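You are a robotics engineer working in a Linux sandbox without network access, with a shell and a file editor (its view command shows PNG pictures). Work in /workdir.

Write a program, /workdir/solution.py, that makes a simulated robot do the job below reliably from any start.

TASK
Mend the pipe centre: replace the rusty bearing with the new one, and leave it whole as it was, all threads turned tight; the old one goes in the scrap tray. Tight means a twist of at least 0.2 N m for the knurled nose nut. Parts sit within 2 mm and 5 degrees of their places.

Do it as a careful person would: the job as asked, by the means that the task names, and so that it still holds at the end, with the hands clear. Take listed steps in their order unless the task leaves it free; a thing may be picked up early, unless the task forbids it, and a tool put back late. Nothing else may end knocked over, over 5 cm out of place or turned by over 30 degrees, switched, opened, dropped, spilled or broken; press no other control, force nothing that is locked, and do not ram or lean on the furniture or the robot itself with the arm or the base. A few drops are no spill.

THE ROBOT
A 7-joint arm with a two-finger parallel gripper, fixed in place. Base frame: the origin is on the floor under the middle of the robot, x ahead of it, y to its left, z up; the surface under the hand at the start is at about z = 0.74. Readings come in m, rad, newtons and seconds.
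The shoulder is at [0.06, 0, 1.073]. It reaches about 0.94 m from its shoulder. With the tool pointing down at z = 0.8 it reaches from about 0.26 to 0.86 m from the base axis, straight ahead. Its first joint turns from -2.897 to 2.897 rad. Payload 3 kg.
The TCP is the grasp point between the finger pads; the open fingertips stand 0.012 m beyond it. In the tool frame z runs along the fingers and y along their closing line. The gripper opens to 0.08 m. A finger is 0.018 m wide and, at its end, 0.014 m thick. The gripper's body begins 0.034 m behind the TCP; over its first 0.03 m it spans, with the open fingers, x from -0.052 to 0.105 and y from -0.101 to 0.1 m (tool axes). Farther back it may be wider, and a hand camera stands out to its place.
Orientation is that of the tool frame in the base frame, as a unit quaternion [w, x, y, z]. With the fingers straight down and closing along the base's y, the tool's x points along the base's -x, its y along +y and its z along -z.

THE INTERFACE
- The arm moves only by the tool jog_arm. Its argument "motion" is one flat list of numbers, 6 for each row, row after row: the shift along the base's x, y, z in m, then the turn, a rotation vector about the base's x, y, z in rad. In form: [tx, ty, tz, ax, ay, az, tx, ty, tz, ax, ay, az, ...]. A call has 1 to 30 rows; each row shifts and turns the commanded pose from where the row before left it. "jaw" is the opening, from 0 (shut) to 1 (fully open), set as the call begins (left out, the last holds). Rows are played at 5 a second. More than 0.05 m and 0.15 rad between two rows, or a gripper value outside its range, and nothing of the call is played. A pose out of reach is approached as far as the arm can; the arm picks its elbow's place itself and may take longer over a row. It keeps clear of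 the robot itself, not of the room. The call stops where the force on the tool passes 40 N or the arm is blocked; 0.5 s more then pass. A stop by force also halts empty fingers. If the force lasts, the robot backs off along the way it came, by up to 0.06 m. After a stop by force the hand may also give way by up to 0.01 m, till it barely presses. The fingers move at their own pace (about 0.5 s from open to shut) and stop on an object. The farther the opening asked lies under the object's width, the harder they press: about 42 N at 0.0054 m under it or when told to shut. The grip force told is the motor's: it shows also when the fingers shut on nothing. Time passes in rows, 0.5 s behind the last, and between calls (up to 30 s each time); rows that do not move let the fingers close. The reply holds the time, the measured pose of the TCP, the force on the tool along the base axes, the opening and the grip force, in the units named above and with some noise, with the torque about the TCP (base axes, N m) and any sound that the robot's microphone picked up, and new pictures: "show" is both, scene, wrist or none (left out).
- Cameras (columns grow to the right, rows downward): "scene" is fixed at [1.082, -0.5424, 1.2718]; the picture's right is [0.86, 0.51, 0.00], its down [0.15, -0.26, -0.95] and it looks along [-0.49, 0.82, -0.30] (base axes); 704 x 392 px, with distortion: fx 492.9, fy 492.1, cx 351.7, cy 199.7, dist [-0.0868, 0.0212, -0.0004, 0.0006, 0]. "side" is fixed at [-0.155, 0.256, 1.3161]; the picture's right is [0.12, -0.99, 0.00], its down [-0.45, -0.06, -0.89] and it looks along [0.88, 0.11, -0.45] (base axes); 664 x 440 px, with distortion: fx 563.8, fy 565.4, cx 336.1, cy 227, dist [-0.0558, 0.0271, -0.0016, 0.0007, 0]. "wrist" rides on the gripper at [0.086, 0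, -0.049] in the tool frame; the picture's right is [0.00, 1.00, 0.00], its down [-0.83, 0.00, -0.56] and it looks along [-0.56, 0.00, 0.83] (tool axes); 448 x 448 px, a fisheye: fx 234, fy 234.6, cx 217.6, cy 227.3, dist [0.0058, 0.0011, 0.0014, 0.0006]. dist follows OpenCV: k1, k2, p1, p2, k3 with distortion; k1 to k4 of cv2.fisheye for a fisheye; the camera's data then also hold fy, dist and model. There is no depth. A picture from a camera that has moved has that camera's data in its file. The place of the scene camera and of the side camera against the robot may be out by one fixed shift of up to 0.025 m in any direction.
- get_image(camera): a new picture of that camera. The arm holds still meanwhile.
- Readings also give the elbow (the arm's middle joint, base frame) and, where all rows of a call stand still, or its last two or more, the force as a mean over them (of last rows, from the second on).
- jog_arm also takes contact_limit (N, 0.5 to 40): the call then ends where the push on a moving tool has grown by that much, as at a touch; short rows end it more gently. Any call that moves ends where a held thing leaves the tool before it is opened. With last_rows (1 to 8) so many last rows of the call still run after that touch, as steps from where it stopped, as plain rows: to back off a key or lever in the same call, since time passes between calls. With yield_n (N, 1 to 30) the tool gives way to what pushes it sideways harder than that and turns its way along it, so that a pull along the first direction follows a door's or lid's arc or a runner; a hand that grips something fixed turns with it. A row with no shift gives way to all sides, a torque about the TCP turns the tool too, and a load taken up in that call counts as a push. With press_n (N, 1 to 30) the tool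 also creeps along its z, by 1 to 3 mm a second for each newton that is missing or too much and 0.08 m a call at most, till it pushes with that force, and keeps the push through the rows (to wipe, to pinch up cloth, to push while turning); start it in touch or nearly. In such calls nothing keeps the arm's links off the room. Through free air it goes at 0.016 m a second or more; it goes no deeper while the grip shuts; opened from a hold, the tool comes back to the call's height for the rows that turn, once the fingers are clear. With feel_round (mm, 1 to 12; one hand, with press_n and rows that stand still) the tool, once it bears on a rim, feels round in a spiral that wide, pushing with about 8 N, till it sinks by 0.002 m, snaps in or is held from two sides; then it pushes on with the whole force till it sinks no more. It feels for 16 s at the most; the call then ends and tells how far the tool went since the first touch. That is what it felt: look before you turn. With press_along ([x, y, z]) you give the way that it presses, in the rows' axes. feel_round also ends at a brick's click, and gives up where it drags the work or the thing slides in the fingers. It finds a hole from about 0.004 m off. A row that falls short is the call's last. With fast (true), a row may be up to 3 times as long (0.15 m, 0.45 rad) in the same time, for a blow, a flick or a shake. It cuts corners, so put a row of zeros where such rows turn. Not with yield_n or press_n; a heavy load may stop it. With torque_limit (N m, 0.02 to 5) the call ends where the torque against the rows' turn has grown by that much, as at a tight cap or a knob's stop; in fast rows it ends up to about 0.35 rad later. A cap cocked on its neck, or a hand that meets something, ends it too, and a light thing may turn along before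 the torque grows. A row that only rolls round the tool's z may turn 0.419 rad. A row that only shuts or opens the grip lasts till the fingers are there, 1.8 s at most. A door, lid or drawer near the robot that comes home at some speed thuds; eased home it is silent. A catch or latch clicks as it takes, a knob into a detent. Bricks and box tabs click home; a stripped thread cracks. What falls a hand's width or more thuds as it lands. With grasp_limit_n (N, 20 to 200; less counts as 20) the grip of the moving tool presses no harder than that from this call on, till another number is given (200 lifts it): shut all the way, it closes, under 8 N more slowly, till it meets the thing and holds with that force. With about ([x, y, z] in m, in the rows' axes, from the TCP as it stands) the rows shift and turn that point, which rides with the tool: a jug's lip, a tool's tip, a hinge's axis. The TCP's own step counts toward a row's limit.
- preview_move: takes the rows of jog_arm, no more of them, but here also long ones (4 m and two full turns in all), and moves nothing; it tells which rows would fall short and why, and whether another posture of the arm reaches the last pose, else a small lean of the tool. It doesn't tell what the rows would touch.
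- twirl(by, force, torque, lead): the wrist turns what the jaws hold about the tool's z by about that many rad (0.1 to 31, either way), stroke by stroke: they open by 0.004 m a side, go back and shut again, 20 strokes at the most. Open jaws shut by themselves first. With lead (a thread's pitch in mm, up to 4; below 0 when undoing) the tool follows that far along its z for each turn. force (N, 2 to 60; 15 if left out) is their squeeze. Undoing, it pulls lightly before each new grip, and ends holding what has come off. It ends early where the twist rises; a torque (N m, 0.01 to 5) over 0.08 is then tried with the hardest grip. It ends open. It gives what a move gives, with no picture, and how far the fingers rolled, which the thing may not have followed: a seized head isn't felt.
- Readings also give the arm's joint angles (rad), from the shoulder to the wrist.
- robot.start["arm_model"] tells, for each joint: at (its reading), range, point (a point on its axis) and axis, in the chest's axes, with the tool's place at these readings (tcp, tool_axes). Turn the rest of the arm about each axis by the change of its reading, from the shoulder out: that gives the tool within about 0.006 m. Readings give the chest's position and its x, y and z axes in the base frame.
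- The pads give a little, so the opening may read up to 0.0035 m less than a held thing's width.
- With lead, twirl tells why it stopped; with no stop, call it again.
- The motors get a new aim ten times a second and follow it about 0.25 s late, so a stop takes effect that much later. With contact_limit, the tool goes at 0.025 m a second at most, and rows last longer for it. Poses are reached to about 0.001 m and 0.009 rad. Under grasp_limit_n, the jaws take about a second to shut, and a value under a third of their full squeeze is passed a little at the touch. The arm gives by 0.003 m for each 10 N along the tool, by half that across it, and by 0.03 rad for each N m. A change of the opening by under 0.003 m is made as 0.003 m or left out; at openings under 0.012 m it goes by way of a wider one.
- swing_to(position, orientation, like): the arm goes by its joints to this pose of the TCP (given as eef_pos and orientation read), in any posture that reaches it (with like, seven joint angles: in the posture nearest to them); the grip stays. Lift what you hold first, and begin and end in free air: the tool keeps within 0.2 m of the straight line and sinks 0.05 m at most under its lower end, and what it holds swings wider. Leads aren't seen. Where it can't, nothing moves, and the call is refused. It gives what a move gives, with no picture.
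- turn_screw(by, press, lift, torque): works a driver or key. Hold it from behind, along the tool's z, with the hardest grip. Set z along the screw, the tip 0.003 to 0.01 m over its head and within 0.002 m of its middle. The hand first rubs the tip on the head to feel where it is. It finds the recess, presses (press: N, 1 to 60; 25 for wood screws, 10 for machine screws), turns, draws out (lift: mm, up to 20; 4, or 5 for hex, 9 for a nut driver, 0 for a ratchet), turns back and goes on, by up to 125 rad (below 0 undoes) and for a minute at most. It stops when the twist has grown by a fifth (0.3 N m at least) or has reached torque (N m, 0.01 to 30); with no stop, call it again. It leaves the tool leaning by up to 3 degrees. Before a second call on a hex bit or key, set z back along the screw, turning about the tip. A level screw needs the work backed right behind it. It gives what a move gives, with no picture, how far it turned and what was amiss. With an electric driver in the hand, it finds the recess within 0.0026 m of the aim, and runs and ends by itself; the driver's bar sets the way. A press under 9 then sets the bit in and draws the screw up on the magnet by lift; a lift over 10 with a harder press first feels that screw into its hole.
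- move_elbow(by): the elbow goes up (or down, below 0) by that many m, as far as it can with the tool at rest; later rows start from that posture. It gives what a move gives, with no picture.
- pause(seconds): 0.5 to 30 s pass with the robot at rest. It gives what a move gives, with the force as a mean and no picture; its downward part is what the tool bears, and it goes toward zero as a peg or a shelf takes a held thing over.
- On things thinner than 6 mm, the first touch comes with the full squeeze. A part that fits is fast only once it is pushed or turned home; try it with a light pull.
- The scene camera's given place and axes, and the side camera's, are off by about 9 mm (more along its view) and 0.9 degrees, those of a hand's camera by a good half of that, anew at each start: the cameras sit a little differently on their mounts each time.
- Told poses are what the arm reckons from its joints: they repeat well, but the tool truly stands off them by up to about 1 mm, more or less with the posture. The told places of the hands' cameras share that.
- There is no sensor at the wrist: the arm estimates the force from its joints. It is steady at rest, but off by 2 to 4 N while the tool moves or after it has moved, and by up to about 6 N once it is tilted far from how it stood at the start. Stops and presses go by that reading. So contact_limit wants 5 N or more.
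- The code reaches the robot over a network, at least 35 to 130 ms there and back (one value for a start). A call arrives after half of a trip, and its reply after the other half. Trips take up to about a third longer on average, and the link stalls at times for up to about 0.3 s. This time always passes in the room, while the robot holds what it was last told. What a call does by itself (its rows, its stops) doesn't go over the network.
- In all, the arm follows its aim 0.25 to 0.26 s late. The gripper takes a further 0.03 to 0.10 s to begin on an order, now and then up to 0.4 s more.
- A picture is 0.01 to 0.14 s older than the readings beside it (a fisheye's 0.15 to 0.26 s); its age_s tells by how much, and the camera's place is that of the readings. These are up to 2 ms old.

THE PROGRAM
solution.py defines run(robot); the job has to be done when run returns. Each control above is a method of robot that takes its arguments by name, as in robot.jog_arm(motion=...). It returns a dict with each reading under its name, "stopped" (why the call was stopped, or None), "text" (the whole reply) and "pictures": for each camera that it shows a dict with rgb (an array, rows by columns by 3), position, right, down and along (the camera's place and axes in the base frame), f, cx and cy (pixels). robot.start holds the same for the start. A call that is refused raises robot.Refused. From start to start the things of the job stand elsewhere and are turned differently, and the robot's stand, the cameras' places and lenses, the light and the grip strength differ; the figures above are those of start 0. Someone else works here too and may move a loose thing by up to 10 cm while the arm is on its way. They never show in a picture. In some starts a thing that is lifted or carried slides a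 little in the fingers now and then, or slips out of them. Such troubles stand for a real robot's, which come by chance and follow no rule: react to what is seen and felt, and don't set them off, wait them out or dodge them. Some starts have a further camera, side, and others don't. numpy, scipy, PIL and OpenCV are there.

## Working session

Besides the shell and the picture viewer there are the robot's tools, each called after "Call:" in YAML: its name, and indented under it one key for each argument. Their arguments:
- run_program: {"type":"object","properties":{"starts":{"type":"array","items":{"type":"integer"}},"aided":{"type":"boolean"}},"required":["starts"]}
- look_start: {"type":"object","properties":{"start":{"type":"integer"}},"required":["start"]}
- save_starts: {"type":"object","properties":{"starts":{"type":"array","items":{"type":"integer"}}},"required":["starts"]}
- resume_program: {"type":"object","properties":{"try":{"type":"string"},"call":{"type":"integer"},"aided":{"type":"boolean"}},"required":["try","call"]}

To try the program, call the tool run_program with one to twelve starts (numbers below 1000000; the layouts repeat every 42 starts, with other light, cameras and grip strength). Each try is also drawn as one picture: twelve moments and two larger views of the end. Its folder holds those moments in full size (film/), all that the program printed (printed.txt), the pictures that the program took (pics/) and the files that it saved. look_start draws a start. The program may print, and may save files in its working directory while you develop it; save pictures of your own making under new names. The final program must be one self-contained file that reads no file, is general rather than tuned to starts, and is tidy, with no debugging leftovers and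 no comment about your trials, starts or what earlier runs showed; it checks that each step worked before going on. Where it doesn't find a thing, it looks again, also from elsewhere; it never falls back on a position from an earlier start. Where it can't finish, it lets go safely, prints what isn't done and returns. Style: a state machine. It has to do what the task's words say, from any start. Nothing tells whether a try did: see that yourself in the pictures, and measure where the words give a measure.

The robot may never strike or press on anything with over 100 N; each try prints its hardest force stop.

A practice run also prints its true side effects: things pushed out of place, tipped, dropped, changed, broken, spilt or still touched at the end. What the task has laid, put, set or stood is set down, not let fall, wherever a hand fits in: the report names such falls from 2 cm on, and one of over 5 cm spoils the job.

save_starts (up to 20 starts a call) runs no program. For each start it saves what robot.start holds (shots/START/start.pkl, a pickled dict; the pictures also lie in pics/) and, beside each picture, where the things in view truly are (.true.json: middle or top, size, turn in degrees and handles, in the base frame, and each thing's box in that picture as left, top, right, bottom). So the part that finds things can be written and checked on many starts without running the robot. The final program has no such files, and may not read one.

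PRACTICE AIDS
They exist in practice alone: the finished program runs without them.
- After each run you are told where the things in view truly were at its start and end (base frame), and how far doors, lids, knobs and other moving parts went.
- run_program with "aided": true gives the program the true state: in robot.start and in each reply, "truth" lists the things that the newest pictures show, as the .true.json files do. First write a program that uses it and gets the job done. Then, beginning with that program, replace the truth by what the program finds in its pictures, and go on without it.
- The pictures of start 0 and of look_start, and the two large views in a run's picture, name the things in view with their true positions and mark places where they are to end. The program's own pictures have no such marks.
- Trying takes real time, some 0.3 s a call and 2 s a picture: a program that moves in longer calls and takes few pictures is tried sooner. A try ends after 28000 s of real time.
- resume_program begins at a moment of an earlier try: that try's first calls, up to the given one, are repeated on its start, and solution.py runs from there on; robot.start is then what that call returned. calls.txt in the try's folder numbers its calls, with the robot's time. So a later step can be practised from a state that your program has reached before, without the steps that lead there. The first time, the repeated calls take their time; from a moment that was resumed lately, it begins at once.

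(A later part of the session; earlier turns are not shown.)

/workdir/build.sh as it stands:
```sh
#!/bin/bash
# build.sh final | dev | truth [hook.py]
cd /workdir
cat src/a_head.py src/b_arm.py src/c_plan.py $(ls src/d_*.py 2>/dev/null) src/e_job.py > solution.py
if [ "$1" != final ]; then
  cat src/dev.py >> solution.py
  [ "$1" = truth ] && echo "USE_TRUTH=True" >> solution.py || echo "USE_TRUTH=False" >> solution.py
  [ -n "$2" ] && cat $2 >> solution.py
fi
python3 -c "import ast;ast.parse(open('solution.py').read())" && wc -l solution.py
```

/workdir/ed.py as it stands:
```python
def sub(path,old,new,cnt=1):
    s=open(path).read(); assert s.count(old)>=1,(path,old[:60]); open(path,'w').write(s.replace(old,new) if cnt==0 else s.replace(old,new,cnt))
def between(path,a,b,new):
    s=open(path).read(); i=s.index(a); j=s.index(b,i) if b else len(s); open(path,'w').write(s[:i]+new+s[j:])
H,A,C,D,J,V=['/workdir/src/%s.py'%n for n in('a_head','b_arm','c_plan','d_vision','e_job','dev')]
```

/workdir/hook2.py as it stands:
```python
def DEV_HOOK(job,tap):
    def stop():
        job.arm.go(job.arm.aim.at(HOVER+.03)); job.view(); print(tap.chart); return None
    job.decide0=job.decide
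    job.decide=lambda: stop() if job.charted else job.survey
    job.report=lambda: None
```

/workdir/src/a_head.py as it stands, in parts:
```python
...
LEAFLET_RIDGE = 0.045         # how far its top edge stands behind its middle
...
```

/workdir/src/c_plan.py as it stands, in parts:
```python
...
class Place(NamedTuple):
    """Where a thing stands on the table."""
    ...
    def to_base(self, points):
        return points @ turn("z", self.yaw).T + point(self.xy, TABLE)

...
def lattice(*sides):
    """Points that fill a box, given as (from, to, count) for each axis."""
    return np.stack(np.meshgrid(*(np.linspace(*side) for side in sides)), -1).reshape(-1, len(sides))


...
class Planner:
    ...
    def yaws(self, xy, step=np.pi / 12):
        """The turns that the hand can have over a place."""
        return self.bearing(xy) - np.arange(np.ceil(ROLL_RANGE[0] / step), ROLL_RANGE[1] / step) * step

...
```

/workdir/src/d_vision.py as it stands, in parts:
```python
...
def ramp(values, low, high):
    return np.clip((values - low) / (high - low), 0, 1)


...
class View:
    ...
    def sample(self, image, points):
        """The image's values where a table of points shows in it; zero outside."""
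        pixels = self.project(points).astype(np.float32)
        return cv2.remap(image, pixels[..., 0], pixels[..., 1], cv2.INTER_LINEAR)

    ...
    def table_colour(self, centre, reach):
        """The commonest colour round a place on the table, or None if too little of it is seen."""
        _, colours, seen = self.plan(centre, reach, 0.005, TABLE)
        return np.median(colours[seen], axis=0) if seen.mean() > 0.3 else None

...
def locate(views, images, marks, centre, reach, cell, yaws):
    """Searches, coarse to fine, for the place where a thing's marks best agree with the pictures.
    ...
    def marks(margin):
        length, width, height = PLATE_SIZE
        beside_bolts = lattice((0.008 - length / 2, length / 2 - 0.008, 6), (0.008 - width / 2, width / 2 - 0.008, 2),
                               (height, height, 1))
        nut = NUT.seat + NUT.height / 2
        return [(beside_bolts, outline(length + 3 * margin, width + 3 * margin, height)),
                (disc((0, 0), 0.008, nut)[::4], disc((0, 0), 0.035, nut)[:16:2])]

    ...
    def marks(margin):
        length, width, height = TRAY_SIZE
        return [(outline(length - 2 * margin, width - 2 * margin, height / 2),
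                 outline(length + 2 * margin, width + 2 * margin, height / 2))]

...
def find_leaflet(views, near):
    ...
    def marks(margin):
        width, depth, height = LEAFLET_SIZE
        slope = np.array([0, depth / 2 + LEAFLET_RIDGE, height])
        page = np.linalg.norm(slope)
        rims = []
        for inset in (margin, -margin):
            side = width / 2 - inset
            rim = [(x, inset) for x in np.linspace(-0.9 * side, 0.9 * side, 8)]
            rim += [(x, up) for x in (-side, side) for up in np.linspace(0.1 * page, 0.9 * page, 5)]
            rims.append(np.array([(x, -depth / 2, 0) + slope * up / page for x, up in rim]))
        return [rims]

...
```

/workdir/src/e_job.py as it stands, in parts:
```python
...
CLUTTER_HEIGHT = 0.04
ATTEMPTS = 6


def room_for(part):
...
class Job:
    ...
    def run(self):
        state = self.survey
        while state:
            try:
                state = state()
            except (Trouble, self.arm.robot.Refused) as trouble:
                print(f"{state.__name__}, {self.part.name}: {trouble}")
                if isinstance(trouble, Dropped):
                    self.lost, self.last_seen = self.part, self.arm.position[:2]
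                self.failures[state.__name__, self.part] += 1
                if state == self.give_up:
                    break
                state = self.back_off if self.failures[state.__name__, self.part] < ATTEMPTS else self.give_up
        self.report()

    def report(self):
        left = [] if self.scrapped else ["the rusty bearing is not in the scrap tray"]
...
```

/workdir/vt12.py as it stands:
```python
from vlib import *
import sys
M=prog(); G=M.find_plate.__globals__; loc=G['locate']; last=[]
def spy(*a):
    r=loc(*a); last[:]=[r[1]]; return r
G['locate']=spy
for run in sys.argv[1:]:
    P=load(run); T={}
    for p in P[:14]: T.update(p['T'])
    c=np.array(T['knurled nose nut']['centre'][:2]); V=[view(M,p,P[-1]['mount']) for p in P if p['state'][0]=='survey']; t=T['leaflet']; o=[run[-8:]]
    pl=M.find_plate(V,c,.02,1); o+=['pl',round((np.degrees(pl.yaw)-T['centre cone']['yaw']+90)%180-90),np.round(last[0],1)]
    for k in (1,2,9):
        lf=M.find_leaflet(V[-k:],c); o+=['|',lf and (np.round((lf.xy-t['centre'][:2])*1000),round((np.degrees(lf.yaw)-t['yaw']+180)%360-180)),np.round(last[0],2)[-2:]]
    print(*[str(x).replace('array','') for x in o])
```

View /workdir/pics/m.png

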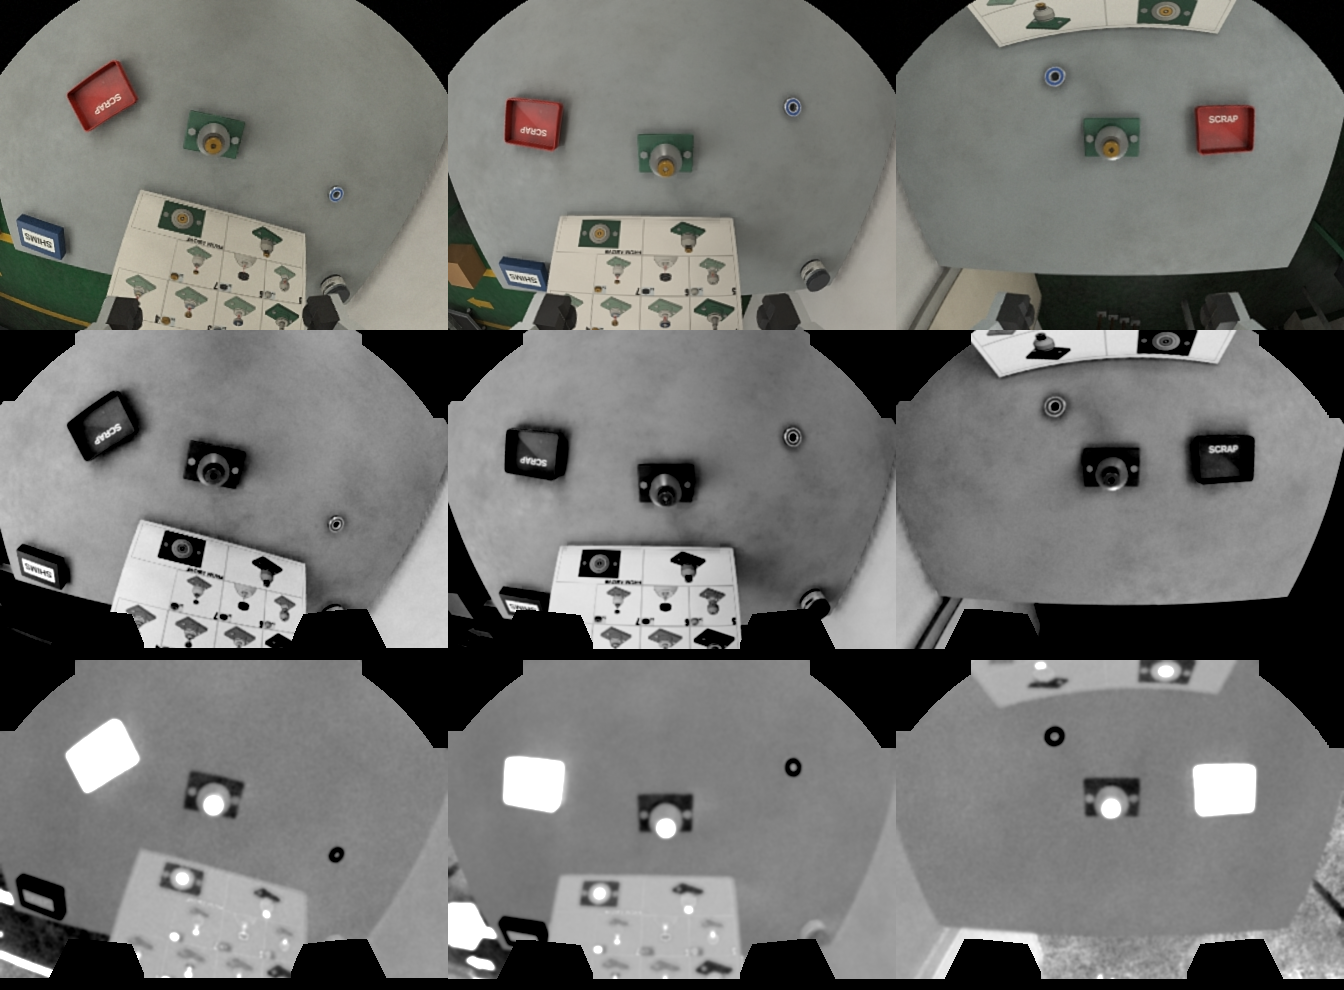

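```bash
cd /workdir && python3 - <<'E'
from ed import *
between(D,"def locate(","def find_plate",'''def locate(views, images, marks, centre, reach, cell, yaws):
    """Searches, coarse to fine, for the place where a thing's marks best agree with the views.

    marks(margin) lists, for each of a view's images, points of the thing that should be lit in it and points round
    the thing that should not. Tells the place and, for each view, the agreement from 0 to 1.
    """
    def best(margin, centre, reach, cell, yaw):
        side = (-reach, reach, 2 * int(reach / cell) + 1)
        spots = lattice(side, side) + centre
        scores = np.zeros((len(views), len(spots)))
        for kind, (inside, outside) in enumerate(marks(margin)):
            points = Place((0, 0), yaw).to_base(np.vstack([inside, outside])) + np.insert(spots, 2, 0, axis=1)[:, None]
            for row, view in enumerate(views):
                lit = view.sample(images[row][kind], points)
                scores[row] += (lit[:, :len(inside)].mean(1) - lit[:, len(inside):].mean(1)) / len(images[row])
        totals = scores.sum(0)
        index = totals.argmax()
        alike = (totals >= totals[index] - 0.01) & (np.abs(spots - spots[index]).max(1) < 0.012)
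        return Place(spots[alike].mean(0), yaw), scores[:, index]

    def agreement(fit):
        return fit[1].sum()

    def refined(fit):
        for margin, share in ((0.008, 1 / 3), (0.005, 1 / 9)):
            nearby = fit[0].yaw + share * (yaws[1] - yaws[0]) * np.arange(-3, 4)
            fit = max((best(margin, fit[0].xy, 4.5 * share * cell, share * cell, yaw) for yaw in nearby), key=agreement)
        return fit

    rough = sorted((best(cell, centre, reach, cell, yaw) for yaw in yaws), key=agreement)
    return max(map(refined, rough[-6:]), key=agreement)


''')
between(D,"    tables = [view.table_colour(near","    place, scores = locate(views, images, marks, near",'''    def paper(view):
        table = view.table_colour(near, 0.16)
        pale = 0 * view.usable if table is None else view.usable * ramp((view.colours - table).mean(2), 0.12, 0.3)
        return cv2.morphologyEx(pale, cv2.MORPH_CLOSE, np.ones((9, 9)))

    images = [(paper(view),) for view in views]
''')
E
time python3 vt12.py runs/016_*
```

```text
_start42 pl -2 [0.8 0.8 0.8 0.8 0.8] | (([2., 4.]), -1) [0.76] | (([1., 6.]), -1) [0.58 0.73] | (([1., 6.]), -1) [0.58 0.73]
_start44 pl -2 [0.8 0.8 0.8 0.7 0.8] | (([ 6., -0.]), -1) [0.75] | (([ 7., -1.]), -1) [0.38 0.75] | (([ 6., -1.]), -1) [0.38 0.75]
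_start46 pl 0 [0.8 0.3 0.8 0.8 0.8 0.8] | (([ 3., -3.]), -1) [0.67] | (([ 3., -2.]), 0) [0.47 0.65] | (([ 6., -2.]), 0) [0.46 0.61]
_start49 pl 3 [0.3 0.8 0.5 0.4 0.8 0.5] | (([-3., -2.]), -1) [0.6] | (([-3., -2.]), 0) [0.33 0.59] | (([-3.,  1.]), 0) [0.41 0.5 ]
_start51 pl -3 [0.7 0.8 0.8 0.6 0.8] | (([ 5., -2.]), 0) [0.79] | (([ 5., -2.]), -1) [0.5  0.78] | (([ 5., -2.]), 0) [0.47 0.79]
_start52 pl 2 [0.  0.7 0.4 0.3 0.7 0.6] | (([ 0., -2.]), 0) [0.66] | (([ 0., -2.]), 0) [0.   0.66] | (([ 0., -1.]), 0) [0.   0.66]
_start54 pl -2 [0.8 0.8 0.8 0.7 0.8] | (([6., 2.]), 0) [0.59] | (([6., 1.]), 1) [0.43 0.56] | (([9., 3.]), 1) [0.37 0.47]
_start64 pl -2 [0.8 0.7 0.7 0.8 0.8] | (([ 5., -4.]), 0) [0.74] | (([ 5., -4.]), -1) [0.46 0.74] | (([ 5., -4.]), -1) [0.46 0.74]
_start68 pl -2 [0.3 0.8 0.  0.8 0.8 0.8 0.7] | (([ 2., -3.]), 0) [0.64] | (([ 5., -3.]), 0) [0.16 0.62] | (([ 5., -1.]), 0) [0.15 0.62]
_start72 pl -2 [0.8 0.8 0.8 0.8 0.8] | (([0., 1.]), 0) [0.67] | (([0., 1.]), 0) [0.14 0.67] | (([ 0., -2.]), 0) [0.14 0.64]
_start75 pl 2 [0.5 0.8 0.8 0.4 0.6] | (([-6., -2.]), 0) [0.62] | (([-6.,  1.]), 0) [0.33 0.6 ] | (([-5., -1.]), 0) [0.33 0.6 ]
_start78 pl 0 [0.8 0.3 0.8 0.7 0.8 0.8] | (([1., 2.]), 0) [0.71] | (([1., 1.]), 1) [0.28 0.71] | (([2., 1.]), 0) [0.27 0.71]
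real	0m52.907s
user	0m51.905s
sys	0m1.103s
```

```bash
cd /workdir && python3 - <<'E'
from ed import *
sub(D,"np.array([(x, -depth / 2, 0) + slope * up / page for x, up in rim])","np.array([foot + (x, 0, 0) + slope * up / page for x, up in rim])")
sub(D,"        slope = np.array([0, depth / 2 + LEAFLET_RIDGE, height])\n","        foot, slope = np.array([0, 0.003 - depth / 2, 0.003]), np.array([0, depth / 2 + LEAFLET_RIDGE, height])\n")
sub(J,'''        state = self.survey
        while state:
            try:''','''        state = self.survey
        for _ in range(MOST_STEPS):
            try:''')
sub(J,'''                state = self.back_off if self.failures[state.__name__, self.part] < ATTEMPTS else self.give_up
''','''                state = self.back_off if self.failures[state.__name__, self.part] < ATTEMPTS else self.give_up
            if not state:
                break
''')
sub(J,"ATTEMPTS = 6\n","ATTEMPTS = 6\nMOST_STEPS = 500\n")
E
python3 vt12.py runs/016_start4[2469] | cut -c1-120; ./build.sh dev
```

```text
_start42 pl -2 [0.8 0.8 0.8 0.8 0.8] | (([-0.,  1.]), -1) [0.77] | (([-2.,  1.]), 0) [0.53 0.76] | (([-3.,  2.]), -1) [0
_start44 pl -2 [0.8 0.8 0.8 0.7 0.8] | (([ 2., -2.]), -1) [0.72] | (([ 3., -3.]), -1) [0.46 0.72] | (([ 4., -3.]), -1) [
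_start46 pl 0 [0.8 0.3 0.8 0.8 0.8 0.8] | (([ 1., -4.]), -1) [0.67] | (([ 1., -4.]), 0) [0.47 0.65] | (([ 1., -4.]), 0) 
_start49 pl 3 [0.3 0.8 0.5 0.4 0.8 0.5] | (([-0.,  1.]), -1) [0.6] | (([0., 1.]), 0) [0.37 0.59] | (([0., 1.]), 0) [0.37
1408 solution.py
```

Call:
run_program:
  starts: [43,46,52,54,58,68,75,78,50,70,61,45]
  aided: true

```text
start 43: the program ran to its end; ended at 753 s after 562 calls; force stops 1, the hardest at 40 N; side effects: none; picture: runs/017_start43/film.png
truly, at the start (base frame, m): new bearing middle [0.44, 0.795, 0.746], turned -98.0 degrees; centre cone middle [0.488, 0.488, 0.802], turned -45.0 degrees; retaining collar middle [0.488, 0.488, 0.828], turned -45.0 degrees; knurled nose nut middle [0.488, 0.488, 0.838], turned -45.0 degrees; centre scrap top [0.663, 0.34, 0.744], turned -6.0 degrees
truly, at the end (base frame, m): new bearing middle [0.488, 0.488, 0.79], turned -98.0 degrees; centre cone middle [0.488, 0.488, 0.802], turned -75.0 degrees; retaining collar middle [0.488, 0.488, 0.828], turned -64.0 degrees; knurled nose nut middle [0.488, 0.488, 0.838], turned 153.0 degrees; rusty bearing middle [0.664, 0.343, 0.75], turned -109.0 degrees; centre scrap top [0.663, 0.34, 0.744], turned -6.0 degrees; leaflet middle [0.706, 0.589, 0.873], turned -47.0 degrees; scrap tray middle [0.663, 0.34, 0.752], turned -6.0 degrees
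#560 The nose nut holds against 0.24 N m.
#562 Done: the pipe centre is mended.

start 46: the program ran to its end; ended at 841 s after 597 calls; force stops 0; side effects: none; picture: runs/017_start46/film.png
truly, at the start (base frame, m): new bearing middle [0.515, 0.669, 0.746], turned -138.0 degrees; centre cone middle [0.594, 0.523, 0.802], turned -45.0 degrees; retaining collar middle [0.594, 0.523, 0.828], turned -45.0 degrees; knurled nose nut middle [0.594, 0.523, 0.838], turned -45.0 degrees; centre scrap top [0.797, 0.308, 0.744], turned -29.0 degrees
truly, at the end (base frame, m): new bearing middle [0.594, 0.523, 0.79], turned -164.0 degrees; centre cone middle [0.594, 0.523, 0.802], turned -58.0 degrees; retaining collar middle [0.594, 0.523, 0.828], turned -94.0 degrees; knurled nose nut middle [0.594, 0.523, 0.838], turned -165.0 degrees; rusty bearing middle [0.801, 0.308, 0.75], turned -52.0 degrees; centre scrap top [0.797, 0.308, 0.744], turned -29.0 degrees; leaflet middle [0.793, 0.57, 0.873], turned -45.0 degrees; scrap tray middle [0.797, 0.308, 0.752], turned -29.0 degrees
#389 fetch, cone: something is in the way of the fingers
#595 The nose nut holds against 0.35 N m.
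#597 Done: the pipe centre is mended.

start 52: the program ran to its end; ended at 766 s after 541 calls; force stops 0; side effects: none; picture: runs/017_start52/film.png
truly, at the start (base frame, m): new bearing middle [0.638, 0.398, 0.746], turned 111.0 degrees; centre cone middle [0.573, 0.502, 0.802], turned 135.0 degrees; retaining collar middle [0.573, 0.502, 0.828], turned 135.0 degrees; knurled nose nut middle [0.573, 0.502, 0.838], turned 135.0 degrees; centre scrap top [0.276, 0.618, 0.744], turned 151.0 degrees; shim case middle [0.007, 0.573, 0.757], turned 129.0 degrees; scrap tray middle [0.276, 0.618, 0.752], turned 151.0 degrees
truly, at the end (base frame, m): new bearing middle [0.573, 0.502, 0.79], turned 106.0 degrees; centre cone middle [0.573, 0.502, 0.802], turned 150.0 degrees; retaining collar middle [0.573, 0.501, 0.828], turned 146.0 degrees; knurled nose nut middle [0.573, 0.502, 0.838], turned -48.0 degrees; rusty bearing middle [0.272, 0.624, 0.75], turned 72.0 degrees; centre scrap top [0.276, 0.618, 0.744], turned 151.0 degrees; leaflet middle [0.46, 0.296, 0.873], turned 123.0 degrees; scrap tray middle [0.276, 0.618, 0.752], turned 151.0 degrees
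#539 The nose nut holds against 0.34 N m.
#541 Done: the pipe centre is mended.

start 54: the program ran to its end; ended at 869 s after 654 calls; force stops 0; side effects: none; picture: runs/017_start54/film.png
truly, at the start (base frame, m): new bearing middle [0.237, 0.82, 0.746], turned 52.0 degrees; centre cone middle [0.417, 0.559, 0.802], turned -45.0 degrees; retaining collar middle [0.417, 0.559, 0.828], turned -45.0 degrees; knurled nose nut middle [0.417, 0.559, 0.838], turned -45.0 degrees; centre scrap top [0.554, 0.355, 0.744], turned -10.0 degrees
truly, at the end (base frame, m): new bearing middle [0.417, 0.559, 0.79], turned 53.0 degrees; centre cone middle [0.417, 0.558, 0.802], turned -120.0 degrees; retaining collar middle [0.417, 0.559, 0.828], turned -29.0 degrees; knurled nose nut middle [0.417, 0.559, 0.838], turned -46.0 degrees; rusty bearing middle [0.55, 0.359, 0.75], turned -115.0 degrees; centre scrap top [0.554, 0.355, 0.744], turned -10.0 degrees; leaflet middle [0.558, 0.791, 0.873], turned -50.0 degrees; scrap tray middle [0.554, 0.355, 0.752], turned -10.0 degrees
#126 lift_off, collar: it slipped out of the fingers
#153 park, collar: it slipped out of the fingers
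#255 fetch_awkward, new bearing: the jaws shut to 0 mm, which is not the new bearing
#341 fit, spacer: it slipped out of the fingers
#398 fetch, small bearing: it slipped out of the fingers
#652 The nose nut holds against 0.35 N m.
#654 Done: the pipe centre is mended.

start 58: the program ran to its end; ended at 748 s after 543 calls; force stops 0; side effects: none; picture: runs/017_start58/film.png
truly, at the start (base frame, m): new bearing middle [0.425, 0.675, 0.746], turned -120.0 degrees; centre cone middle [0.559, 0.488, 0.802], turned -45.0 degrees; retaining collar middle [0.559, 0.488, 0.828], turned -45.0 degrees; knurled nose nut middle [0.559, 0.488, 0.838], turned -45.0 degrees; centre scrap top [0.85, 0.311, 0.744], turned -7.0 degrees
truly, at the end (base frame, m): new bearing middle [0.559, 0.488, 0.79], turned -122.0 degrees; centre cone middle [0.559, 0.488, 0.802], turned -44.0 degrees; retaining collar middle [0.558, 0.487, 0.828], turned -48.0 degrees; knurled nose nut middle [0.559, 0.488, 0.838], turned -128.0 degrees; rusty bearing middle [0.849, 0.314, 0.75], turned -23.0 degrees; centre scrap top [0.85, 0.311, 0.744], turned -7.0 degrees; leaflet middle [0.702, 0.713, 0.873], turned -55.0 degrees; scrap tray middle [0.85, 0.311, 0.752], turned -7.0 degrees
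#541 The nose nut holds against 0.25 N m.
#543 Done: the pipe centre is mended.

start 68: the program ran to its end; ended at 801 s after 578 calls; force stops 0; side effects: none; picture: runs/017_start68/film.png
truly, at the start (base frame, m): new bearing middle [0.364, 0.66, 0.746], turned -169.0 degrees; centre cone middle [0.629, 0.559, 0.802], turned -45.0 degrees; retaining collar middle [0.629, 0.559, 0.828], turned -45.0 degrees; knurled nose nut middle [0.629, 0.559, 0.838], turned -45.0 degrees; centre scrap top [0.763, 0.3, 0.744], turned -61.0 degrees
truly, at the end (base frame, m): new bearing middle [0.63, 0.559, 0.79], turned -175.0 degrees; centre cone middle [0.629, 0.559, 0.802], turned -75.0 degrees; retaining collar middle [0.629, 0.558, 0.828], turned -93.0 degrees; knurled nose nut middle [0.629, 0.559, 0.838], turned 156.0 degrees; rusty bearing middle [0.761, 0.301, 0.75], turned -156.0 degrees; centre scrap top [0.763, 0.3, 0.744], turned -61.0 degrees; leaflet middle [0.842, 0.695, 0.873], turned -47.0 degrees; scrap tray middle [0.763, 0.3, 0.752], turned -61.0 degrees
#174 lift_off, small bearing: it slipped out of the fingers
#576 The nose nut holds against 0.23 N m.
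#578 Done: the pipe centre is mended.

start 75: the program ran to its end; ended at 922 s after 686 calls; force stops 0; side effects: none; picture: runs/017_start75/film.png
truly, at the start (base frame, m): new bearing middle [0.558, 0.337, 0.746], turned 80.0 degrees; centre cone middle [0.573, 0.502, 0.802], turned 135.0 degrees; retaining collar middle [0.573, 0.502, 0.828], turned 135.0 degrees; knurled nose nut middle [0.573, 0.502, 0.838], turned 135.0 degrees; centre scrap top [0.383, 0.644, 0.744], turned 145.0 degrees; shim case middle [0.007, 0.573, 0.757], turned 129.0 degrees; leaflet middle [0.36, 0.27, 0.873], turned 138.0 degrees
truly, at the end (base frame, m): new bearing middle [0.573, 0.502, 0.79], turned 75.0 degrees; centre cone middle [0.573, 0.502, 0.802], turned -14.0 degrees; retaining collar middle [0.573, 0.503, 0.828], turned 124.0 degrees; knurled nose nut middle [0.573, 0.502, 0.838], turned 138.0 degrees; rusty bearing middle [0.379, 0.638, 0.75], turned -162.0 degrees; centre scrap top [0.383, 0.644, 0.744], turned 145.0 degrees; scrap tray middle [0.383, 0.644, 0.752], turned 145.0 degrees; leaflet middle [0.362, 0.274, 0.873], turned 138.0 degrees
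#336 fit, small bearing: it slipped out of the fingers
#468 fetch, collar: it slipped out of the fingers
#531 fit, nose nut: it does not go on to the spindle
#684 The nose nut holds against 0.23 N m.
#686 Done: the pipe centre is mended.

start 78: the program ran to its end; ended at 829 s after 575 calls; force stops 1, the hardest at 46 N; side effects: none; picture: runs/017_start78/film.png
truly, at the start (base frame, m): new bearing middle [0.666, 0.561, 0.746], turned -54.0 degrees; centre cone middle [0.594, 0.523, 0.802], turned -45.0 degrees; retaining collar middle [0.594, 0.523, 0.828], turned -45.0 degrees; knurled nose nut middle [0.594, 0.523, 0.838], turned -45.0 degrees; centre scrap top [0.735, 0.303, 0.744], turned -30.0 degrees
truly, at the end (base frame, m): new bearing middle [0.594, 0.523, 0.79], turned -68.0 degrees; centre cone middle [0.595, 0.523, 0.802], turned -60.0 degrees; retaining collar middle [0.593, 0.523, 0.828], turned -33.0 degrees; knurled nose nut middle [0.594, 0.523, 0.838], turned 172.0 degrees; rusty bearing middle [0.728, 0.301, 0.75], turned -124.0 degrees; centre scrap top [0.735, 0.303, 0.744], turned -30.0 degrees; leaflet middle [0.839, 0.675, 0.873], turned -64.0 degrees; scrap tray middle [0.735, 0.303, 0.752], turned -30.0 degrees
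#211 take_off, rusty bearing: the jaws shut to 42 mm, which is not the rusty bearing
#573 The nose nut holds against 0.35 N m.
#575 Done: the pipe centre is mended.

start 50: the program ran to its end; ended at 724 s after 536 calls; force stops 0; side effects: none; picture: runs/017_start50/film.png
truly, at the start (base frame, m): new bearing middle [0.384, 0.702, 0.746], turned 140.0 degrees; centre cone middle [0.488, 0.629, 0.802], turned -45.0 degrees; retaining collar middle [0.488, 0.629, 0.828], turned -45.0 degrees; knurled nose nut middle [0.488, 0.629, 0.838], turned -45.0 degrees; centre scrap top [0.79, 0.407, 0.744], turned -8.0 degrees
truly, at the end (base frame, m): new bearing middle [0.488, 0.629, 0.79], turned 145.0 degrees; centre cone middle [0.488, 0.629, 0.802], turned -45.0 degrees; retaining collar middle [0.489, 0.629, 0.828], turned -19.0 degrees; knurled nose nut middle [0.488, 0.629, 0.838], turned 157.0 degrees; rusty bearing middle [0.786, 0.409, 0.75], turned -56.0 degrees; centre scrap top [0.79, 0.407, 0.744], turned -8.0 degrees; leaflet middle [0.728, 0.836, 0.873], turned -39.0 degrees; scrap tray middle [0.79, 0.407, 0.752], turned -8.0 degrees
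#534 The nose nut holds against 0.30 N m.
#536 Done: the pipe centre is mended.

start 70: the program ran to its end; ended at 1107 s after 792 calls; force stops 0; side effects: none; picture: runs/017_start70/film.png
truly, at the start (base frame, m): new bearing middle [0.368, 0.713, 0.746], turned -30.0 degrees; centre cone middle [0.417, 0.629, 0.802], turned -45.0 degrees; retaining collar middle [0.417, 0.629, 0.828], turned -45.0 degrees; knurled nose nut middle [0.417, 0.629, 0.838], turned -45.0 degrees; centre scrap top [0.475, 0.402, 0.744], turned -48.0 degrees
truly, at the end (base frame, m): new bearing middle [0.418, 0.629, 0.79], turned -5.0 degrees; centre cone middle [0.417, 0.629, 0.802], turned -30.0 degrees; retaining collar middle [0.417, 0.629, 0.828], turned -63.0 degrees; knurled nose nut middle [0.417, 0.629, 0.838], turned -49.0 degrees; rusty bearing middle [0.471, 0.404, 0.75], turned -17.0 degrees; centre scrap top [0.475, 0.402, 0.744], turned -48.0 degrees; leaflet middle [0.566, 0.751, 0.873], turned -38.0 degrees; scrap tray middle [0.475, 0.402, 0.752], turned -48.0 degrees
#207 lift_off, rusty bearing: it slipped out of the fingers
#359 fit, small bearing: it slipped out of the fingers
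#399 search, small bearing: it is nowhere to be seen
#514 fetch, collar: it slipped out of the fingers
#540 fit, collar: it slipped out of the fingers
#588 fit, collar: it slipped out of the fingers
#790 The nose nut holds against 0.23 N m.
#792 Done: the pipe centre is mended.

start 61: the program ran to its end; ended at 697 s after 533 calls; force stops 0; side effects: none; picture: runs/017_start61/film.png
truly, at the start (base frame, m): new bearing middle [0.718, 0.21, 0.746], turned 135.0 degrees; centre cone middle [0.64, 0.1, 0.802], turned -90.0 degrees; retaining collar middle [0.64, 0.1, 0.828], turned -90.0 degrees; knurled nose nut middle [0.64, 0.1, 0.838], turned -90.0 degrees; centre scrap top [0.517, -0.174, 0.744], turned -124.0 degrees; scrap tray middle [0.517, -0.174, 0.752], turned -124.0 degrees
truly, at the end (base frame, m): new bearing middle [0.64, 0.1, 0.79], turned 142.0 degrees; centre cone middle [0.64, 0.1, 0.802], turned -89.0 degrees; retaining collar middle [0.64, 0.1, 0.828], turned -138.0 degrees; knurled nose nut middle [0.64, 0.1, 0.838], turned -176.0 degrees; rusty bearing middle [0.513, -0.163, 0.75], turned 150.0 degrees; centre scrap top [0.517, -0.174, 0.744], turned -124.0 degrees; leaflet middle [0.912, 0.083, 0.873], turned -81.0 degrees; scrap tray middle [0.517, -0.174, 0.752], turned -124.0 degrees
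#531 The nose nut holds against 0.22 N m.
#533 Done: the pipe centre is mended.

start 45: the program ran to its end; ended at 745 s after 558 calls; force stops 1, the hardest at 40 N; side effects: none; picture: runs/017_start45/film.png
truly, at the start (base frame, m): new bearing middle [0.25, 0.591, 0.746], turned -29.0 degrees; centre cone middle [0.453, 0.523, 0.802], turned -45.0 degrees; retaining collar middle [0.453, 0.523, 0.828], turned -45.0 degrees; knurled nose nut middle [0.453, 0.523, 0.838], turned -45.0 degrees; centre scrap top [0.721, 0.364, 0.744], turned -14.0 degrees
truly, at the end (base frame, m): new bearing middle [0.453, 0.523, 0.79], turned -32.0 degrees; centre cone middle [0.453, 0.523, 0.802], turned -45.0 degrees; retaining collar middle [0.453, 0.522, 0.828], turned -79.0 degrees; knurled nose nut middle [0.453, 0.523, 0.838], turned 155.0 degrees; rusty bearing middle [0.721, 0.36, 0.75], turned -54.0 degrees; centre scrap top [0.721, 0.364, 0.744], turned -14.0 degrees; leaflet middle [0.53, 0.776, 0.873], turned -42.0 degrees; scrap tray middle [0.721, 0.364, 0.752], turned -14.0 degrees
#203 take_off, rusty bearing: the jaws shut to 46 mm, which is not the rusty bearing
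#280 fetch, spacer: the jaws shut to 0 mm, which is not the spacer
#556 The nose nut holds against 0.29 N m.
#558 Done: the pipe centre is mended.
```

```bash
cd /workdir && cp -r src src_bak2 && for s in 43 45 78; do echo == $s; grep -n -B2 -A1 -E "force on|passed|40 N|46 N" runs/017_start$s/log.txt | cut -c1-210 | head -8; done; for d in runs/017_*; do echo $d $(grep -h "holds against" $d/log.txt | cut -c31-) $(grep tighten.mean $d/log.txt | tail -14 | awk '{g+=substr($12,2); t+=substr($10,2); split($7,a,"[()]"); l+=a[2]} END{printf "g%.0f T%.2f lag%.4f", g/NR,t/NR,l/NR}') idle $(grep tighten.mean $d/log.txt | head -18 | tail -14 | awk '{t+=substr($10,2); split($7,a,"[()]"); l+=a[2]} END{printf "T%.2f lag%.4f", t/NR,l/NR}') $(grep -h chart: $d/log.txt | cut -c7-100); done
```

```text
== 43
33-33 t60 measure.feel_top.open.rest[nose] n1 p0.4882,0.4872,0.8893 e0.0,-0.1,0.2 y-0.392(+0.001) t-0.001 F2,1,0.2 T-0.03 w14.3 g0 el+0.09 {'jaw': 0.175} 
34-34 t61 measure.feel_top[nose] n2 p0.4890,0.4870,0.8683 e0.8,-0.3,0.0 y-0.394(-0.001) t-0.003 F1,0,-0.1 T0.14 w14.3 g0 el+0.09  
35:35 t62 measure.feel_top.lower[nose] n5 p0.4889,0.4871,0.8563 e0.7,-0.2,7.0 y-0.392(+0.001) t-0.001 F2,-0,0.3 T0.05 w14.3 g0 el+0.09 {'contact_limit': 8} stopped in row 5: the force on the tool changed by as 
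36:36 t64 measure.feel_top.lower[nose] n2 p0.4889,0.4872,0.8564 e0.7,-0.1,7.1 y-0.392(+0.001) t-0.001 F2,1,0.1 T0.04 w14.3 g0 el+0.09 {'contact_limit': 8} stopped in row 2: the force on the tool changed by as m
37-37 t65 measure.feel_top.press[nose] n3 p0.4889,0.4873,0.8563 e0.7,0.0,3.2 y-0.392(+0.001) t-0.002 F-0,-1,6.2 T0.06 w13.9 g0 el+0.09  
--
113-111 t173 park.set_down[nose] n5 p0.3479,0.5480,0.7929 e-0.7,0.4,-0.5 y3.441(-0.002) t-0.001 F0,0,-0.3 T0.12 w24.4 g47 el-0.03  
114-112 t175 park.set_down.lower[nose] n9 p0.3479,0.5479,0.7599 e-0.7,0.3,-1.5 y3.443(-0.000) t-0.001 F1,-0,0.6 T-0.03 w24.4 g48 el-0.03 {'contact_limit': 8} 
== 45
32-32 t61 measure.feel_top.open.rest[nose] n1 p0.4529,0.5228,0.8887 e0.1,0.1,0.1 y-0.325(-0.000) t-0.004 F-0,-1,0.8 T-0.28 w14.0 g0 el+0.07 {'jaw': 0.175} 
33-33 t62 measure.feel_top[nose] n2 p0.4523,0.5230,0.8681 e-0.5,0.3,-0.2 y-0.325(-0.000) t-0.004 F1,-0,1.7 T-0.18 w14.0 g0 el+0.07  
34:34 t64 measure.feel_top.lower[nose] n5 p0.4528,0.5226,0.8560 e0.0,-0.1,6.7 y-0.325(-0.000) t-0.004 F0,-1,2.1 T-0.03 w14.0 g0 el+0.07 {'contact_limit': 8} stopped in row 5: the force on the tool changed by as
35:35 t65 measure.feel_top.lower[nose] n2 p0.4527,0.5227,0.8560 e-0.1,-0.0,6.7 y-0.325(-0.000) t-0.004 F-0,-1,1.8 T0.02 w13.9 g0 el+0.07 {'contact_limit': 8} stopped in row 2: the force on the tool changed by a
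36-36 t66 measure.feel_top.press[nose] n3 p0.4528,0.5228,0.8559 e0.0,0.1,2.5 y-0.325(-0.000) t-0.004 F-1,-3,7.1 T0.03 w13.9 g0 el+0.07  
--
112-110 t179 park.set_down[nose] n5 p0.5130,0.3828,0.7949 e0.4,-0.3,0.2 y2.802(+0.006) t-0.002 F-0,1,0.3 T-0.09 w24.5 g43 el-0.01  
113-111 t181 park.set_down.lower[nose] n9 p0.5130,0.3828,0.7627 e0.4,-0.3,0.0 y2.802(+0.006) t-0.002 F-0,1,1.9 T0.03 w24.5 g43 el-0.02 {'contact_limit': 8} 
== 78
38-38 t72 measure.feel_top.open.rest[nose] n1 p0.5926,0.5231,0.8884 e-0.6,-0.3,-0.5 y-0.468(+0.001) t0.003 F-1,-0,1.1 T0.21 w14.0 g0 el+0.05 {'jaw': 0.175} 
39-39 t73 measure.feel_top[nose] n2 p0.5935,0.5233,0.8682 e0.3,-0.1,-0.1 y-0.468(+0.001) t0.001 F1,-0,1.2 T0.05 w14.0 g0 el+0.05  
40:40 t75 measure.feel_top.lower[nose] n5 p0.5932,0.5237,0.8554 e-0.0,0.3,6.1 y-0.468(+0.001) t0.003 F-0,-0,1.4 T0.40 w13.9 g0 el+0.05 {'contact_limit': 8} stopped in row 5: the force on the tool changed by as 
41:41 t76 measure.feel_top.lower[nose] n2 p0.5933,0.5238,0.8553 e0.1,0.4,6.0 y-0.468(+0.001) t0.001 F-2,-1,1.0 T0.26 w13.9 g0 el+0.05 {'contact_limit': 8} stopped in row 2: the force on the tool changed by as m
42-42 t77 measure.feel_top.press[nose] n3 p0.5934,0.5239,0.8553 e0.2,0.5,2.9 y-0.468(+0.001) t0.002 F-3,-2,5.4 T0.27 w13.7 g0 el+0.05  
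--
119-117 t195 park.set_down[nose] n5 p0.4534,0.5844,0.7948 e-0.1,0.7,1.2 y3.332(-0.003) t0.006 F-1,-1,1.1 T-0.16 w24.7 g45 el-0.04  
120-118 t198 park.set_down.lower[nose] n9 p0.4534,0.5841,0.7618 e-0.1,0.4,0.2 y3.334(-0.001) t0.006 F-0,-1,-1.1 T0.32 w24.7 g45 el-0.04 {'contact_limit': 8} 
runs/017_start43 0.24 N m. g47 T0.34 lag0.0009 idle T0.05 lag-0.0049 spindle [ 0.2 -0.7] pyaw 2 lvl 0.0 tray [-0.4 2.9] new [-1.6 1.7] leaf [-0.3 0.8] clutter
runs/017_start45 0.29 N m. g43 T0.14 lag0.0036 idle T-0.10 lag-0.0066 spindle [-0.2 -0.3] pyaw 0 lvl -0.4 tray [-2. 1.2] new [-0.8 -4.7] leaf [-2.2 -0.8] clutter
runs/017_start46 0.35 N m. g41 T0.38 lag0.0036 idle T0.10 lag-0.0086 spindle [ 0.8 -0.2] pyaw 2 lvl -0.2 tray [ 0.3 -4.5] new [ 0.1 -3.1] leaf [ 1.8 -4.7] clutter
runs/017_start50 0.30 N m. g47 T0.20 lag0.0009 idle T-0.01 lag-0.0105 spindle [-0.2 0.3] pyaw 0 lvl -0.1 tray [-3.1 4.8] new [ 0.3 -0.8] leaf [-2.7 0.8] clutter
runs/017_start52 0.34 N m. g49 T0.32 lag0.0055 idle T0.05 lag-0.0067 spindle [-0.2 0.9] pyaw 0 lvl 0.4 tray [0.5 1.2] new [ 0.1 -0.1] leaf [0.3 1.9] clutter 94 v
runs/017_start54 0.35 N m. g42 T0.32 lag0.0041 idle T0.00 lag-0.0072 spindle [ 0.5 -0.8] pyaw 0 lvl -0.5 tray [0.4 2.6] new [ 4.4 -2.2] leaf [ 2. -0.3] clutter 1
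runs/017_start58 0.25 N m. g37 T0.32 lag0.0000 idle T0.04 lag-0.0066 spindle [-0.5 -0.7] pyaw -2 lvl -0.7 tray [-0.9 1.9] new [-0.2 -1.2] leaf [-1. 0.5] clutte
runs/017_start61 0.22 N m. g40 T0.31 lag-0.0011 idle T0.10 lag-0.0082 spindle [-0.3 -1. ] pyaw -2 lvl -0.8 tray [-2.9 -5.5] new [-3.7 -5.5] leaf [ 0.2 -4. ] clutte
runs/017_start68 0.23 N m. g50 T0.22 lag-0.0004 idle T-0.13 lag-0.0034 spindle [ 0.3 -1.3] pyaw -2 lvl -0.3 tray [-2.4 -2.9] new [-0.3 -1.8] leaf [ 1.1 -3.5] clutte
runs/017_start70 0.23 N m. g51 T0.16 lag0.0006 idle T-0.05 lag-0.0069 spindle [0.8 0.3] pyaw -2 lvl 0.5 tray [ 0.9 -1.4] new [-0.3 -2.2] leaf [-0.7 -1.7] clutter 2
runs/017_start75 0.23 N m. g49 T0.35 lag0.0016 idle T0.11 lag-0.0053 spindle [-1. 1.] pyaw 0 lvl 0.2 tray [ 1.5 -0.3] new [-3.6 -0. ] leaf [-1.8 1.8] clutter 13
runs/017_start78 0.35 N m. g44 T0.29 lag0.0034 idle T0.10 lag-0.0120 spindle [-0.8 0.4] pyaw 0 lvl -1.0 tray [0.7 1. ] new [-1.4 -1.2] leaf [-0.8 -1.6] clutter 2
```

```bash
cd /workdir && cat runs/017_*/log.txt | grep -o "stopped.*" | sed 's/[0-9.]\+/N/g' | cut -c1-110 | sort | uniq -c; for s in 43 45 78; do echo == $s; n=$(grep -n "stopped in row" runs/017_start$s/log.txt | grep -v "changed by as" | grep -v "left the" | head -1 | cut -d: -f1); sed -n "$((n-3)),$((n+2))p" runs/017_start$s/log.txt | cut -c1-200; done
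```

```text
      1 stopped in row N: it sank and bears again, or is held from two sides; the commanded pose is now the measured o
      1 stopped in row N: the arm was blocked (upper arm on something outside); the commanded pose is now the measured
    278 stopped in row N: the force on the tool changed by as much as was asked; the commanded pose now lies on the ro
      3 stopped in row N: the force on the tool passed its limit at N N (the readings are from after the stop); the co
      3 stopped in row N: the held thing left the tool; the commanded pose is now the measured one
      1 stopped in row N: the held thing left the tool; the commanded pose is now the measured one hardest press of ba
      6 stopped in row N: the held thing left the tool; the commanded pose is now the measured one heard: thud
      1 stopped in row N: the held thing left the tool; the commanded pose is now the measured one heard: thud hardest
== 43
412 t574 seat.feel_top[collar] n1 p0.4879,0.4871,0.8496 e-0.2,-0.3,-0.8 y1.113(+0.001) t-0.003 F0,1,0.2 T0.02 w49.8 g0 el+0.02  
413 t574 seat.feel_top.open.rest[collar] n1 p0.4879,0.4871,0.8498 e-0.2,-0.3,-0.6 y1.113(+0.001) t-0.003 F0,1,0.4 T0.02 w15.8 g0 el+0.02 {'jaw': 0.2} 
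414 t575 seat.feel_top[collar] n1 p0.4879,0.4871,0.8498 e-0.2,-0.3,-0.6 y1.113(+0.001) t-0.003 F0,1,0.4 T0.02 w15.8 g0 el+0.02  
415 t576 seat.feel_top.lower[collar] n3 p0.4876,0.4865,0.8447 e-0.5,-0.9,3.4 y1.113(+0.001) t-0.003 F0,0,0.0 T0.08 w15.8 g0 el+0.02 {'contact_limit': 8} stopped in row 3: the force on the tool passed 
416 t577 seat.feel_top.lower[collar] n1 p0.4878,0.4868,0.8444 e0.2,0.3,3.1 y1.113(+0.000) t-0.003 F-1,-2,5.7 T0.09 w15.8 g0 el+0.02 {'contact_limit': 8} 
417 t578 seat.feel_top.press[collar] n3 p0.4878,0.4868,0.8444 e0.4,0.6,4.9 y1.113(+0.000) t-0.003 F-2,-3,9.8 T0.10 w15.8 g0 el+0.02  
== 45
309 t443 seat.feel_top.open.rest[spacer] n1 p0.4530,0.5229,0.8255 e0.2,-0.1,-0.5 y1.446(-0.004) t0.003 F-0,0,-1.5 T-0.35 w15.8 g0 el+0.00 {'jaw': 0.2} 
310 t444 seat.feel_top[spacer] n1 p0.4530,0.5229,0.8255 e0.2,-0.1,-0.5 y1.446(-0.004) t0.003 F-0,0,-1.5 T-0.33 w15.8 g0 el+0.00  
311 t446 seat.feel_top.lower[spacer] n3 p0.4534,0.5232,0.8202 e0.6,0.2,3.3 y1.446(-0.004) t0.003 F-1,-0,0.3 T-0.07 w15.8 g0 el-0.00 {'contact_limit': 8} stopped in row 3: the force on the tool changed
312 t447 seat.feel_top.lower[spacer] n1 p0.4545,0.5229,0.8202 e1.7,-0.1,3.3 y1.446(-0.004) t0.006 F-1,0,0.8 T-0.12 w15.8 g0 el+0.00 {'contact_limit': 8} stopped in row 1: the force on the tool passed 
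313 t448 seat.feel_top.press[spacer] n3 p0.4544,0.5236,0.8200 e-0.1,0.7,3.7 y1.448(+0.001) t-0.000 F-2,-2,8.9 T-0.06 w15.9 g0 el+0.00  
314 t449 seat.feel_top.press[spacer] n3 p0.4544,0.5236,0.8200 e0.4,1.1,4.1 y1.448(+0.001) t-0.000 F-1,-2,9.0 T-0.09 w15.8 g0 el+0.00  
== 78
207 t330 take_off.travel[rusty] n1 p0.5865,0.5269,0.8698 e-0.3,-0.3,0.3 y2.603(-0.007) t0.521 F2,-1,1.2 T0.47 w61.6 g0 el+0.03  
208 t331 take_off.descend[rusty] n3 p0.5872,0.5271,0.8295 e0.4,-0.1,0.2 y2.611(+0.002) t0.526 F1,-1,1.3 T0.21 w61.6 g0 el+0.03  
209 t334 take_off.descend.lower[rusty] n9 p0.5873,0.5268,0.7942 e0.5,-0.4,-0.1 y2.611(+0.002) t0.526 F-0,-0,0.9 T0.36 w61.6 g0 el+0.03 {'contact_limit': 10} 
210 t335 take_off.take_hold.grip.rest[rusty] n1 p0.5872,0.5260,0.7950 e0.4,-1.2,0.7 y2.605(-0.004) t0.532 F-2,-2,1.9 T0.44 w41.9 g1 el+0.03 {'jaw': 0.0} stopped in row 1: the force on the tool passed 
211 t336 take_off.take_hold.grip.rest[rusty] n1 p0.5871,0.5259,0.7950 e-0.1,-0.1,0.0 y2.605(+0.000) t0.532 F2,1,1.4 T0.43 w41.9 g1 el+0.03  
### take_off, rusty bearing: the jaws shut to 42 mm, which is not the rusty bearing
```

```bash
cd /workdir && grep -l "was blocked" runs/017_*/log.txt; f=runs/017_start75/log.txt; n=$(grep -n "was blocked" $f | head -1 | cut -d: -f1); sed -n "$((n-6)),$((n+4))p" $f | cut -c1-230; grep -h "hardest press" runs/017_*/log.txt | grep -o "hardest press.*" | sort | uniq -c; grep -l "hardest press" runs/017_*/log.txt; for d in runs/017_*; do echo $d $(grep -o " el[+-][0-9.]*" $d/log.txt | cut -c4- | sort -g | sed -n '1p;$p'); done
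```

```text
runs/017_start75/log.txt
167 t260 lift_off[small] n4 p0.5721,0.5029,0.8712 e-0.0,-0.0,0.3 y0.257(+0.004) t0.002 F2,0,0.7 T0.02 w30.7 g49 el+0.10  
168 t261 park.travel[small] n1 p0.5722,0.5028,0.8754 e0.1,-0.1,0.4 y0.257(+0.004) t0.002 F3,1,0.5 T-0.04 w30.7 g49 el+0.10  
169 t264 park.travel[small] n9 p0.7724,0.3231,0.8752 e0.5,0.2,0.2 y0.162(-0.002) t-0.006 F0,0,0.3 T0.16 w30.7 g49 el+0.06  
170 t264 park.view.look.rest[small] n1 p0.7719,0.3223,0.8752 e-0.4,-0.7,0.1 y0.162(-0.002) t-0.006 F-0,1,0.2 T0.15 w30.7 g48 el+0.06 {'show': 'wrist'} 
171 t266 park.set_down[small] n5 p0.7717,0.3233,0.7935 e-0.2,0.4,-0.7 y0.160(-0.004) t0.004 F2,1,0.5 T0.33 w30.7 g49 el+0.05  
172 t269 park.set_down.lower[small] n9 p0.7717,0.3224,0.7624 e-0.2,-0.5,0.2 y0.160(-0.004) t0.002 F0,0,1.8 T0.27 w30.7 g49 el+0.05 {'contact_limit': 8}  the upper arm leant on something, up to 7 N
173 t272 park.set_down.lower[small] n9 p0.7691,0.3202,0.7682 e-2.8,-2.7,18.0 y0.162(-0.002) t-0.004 F2,1,-1.7 T0.04 w30.7 g49 el+0.06 {'contact_limit': 8} stopped in row 9: the arm was blocked (upper arm on something outside); the
174 t273 park.set_down.relax[small] n1 p0.7691,0.3202,0.7680 e0.0,0.0,-0.2 y0.162(+0.000) t-0.004 F2,0,-1.2 T0.07 w30.7 g49 el+0.06   hardest press of base, trunk or arm so far: 44 N
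175 t274 park.set_down.open.rest[small] n1 p0.7691,0.3202,0.7680 e0.0,0.0,-0.2 y0.162(+0.000) t-0.004 F2,1,-1.0 T0.08 w53.8 g0 el+0.06 {'jaw': 0.6749999999999999}  hardest press of base, trunk or arm so far: 44 N
176 t275 park[small] n3 p0.7717,0.3231,0.8749 e-0.2,0.2,-0.1 y0.162(-0.002) t-0.000 F0,0,1.0 T0.00 w53.8 g0 el+0.06   hardest press of base, trunk or arm so far: 44 N
177 t276 park.view.look.rest[small] n1 p0.7717,0.3231,0.8746 e-0.2,0.2,-0.4 y0.162(-0.002) t-0.000 F1,-0,0.8 T-0.01 w53.8 g0 el+0.06 {'show': 'wrist'}  hardest press of base, trunk or arm so far: 44 N
    514 hardest press of base, trunk or arm so far: 44 N
runs/017_start75/log.txt
runs/017_start43 -0.07 +0.11
runs/017_start45 -0.07 +0.09
runs/017_start46 -0.06 +0.09
runs/017_start50 -0.06 +0.07
runs/017_start52 -0.04 +0.10
runs/017_start54 -0.15 +0.12
runs/017_start58 -0.11 +0.07
runs/017_start61 -0.15 +0.06
runs/017_start68 -0.10 +0.06
runs/017_start70 -0.06 +0.13
runs/017_start75 -0.06 +0.13
runs/017_start78 -0.07 +0.08
```

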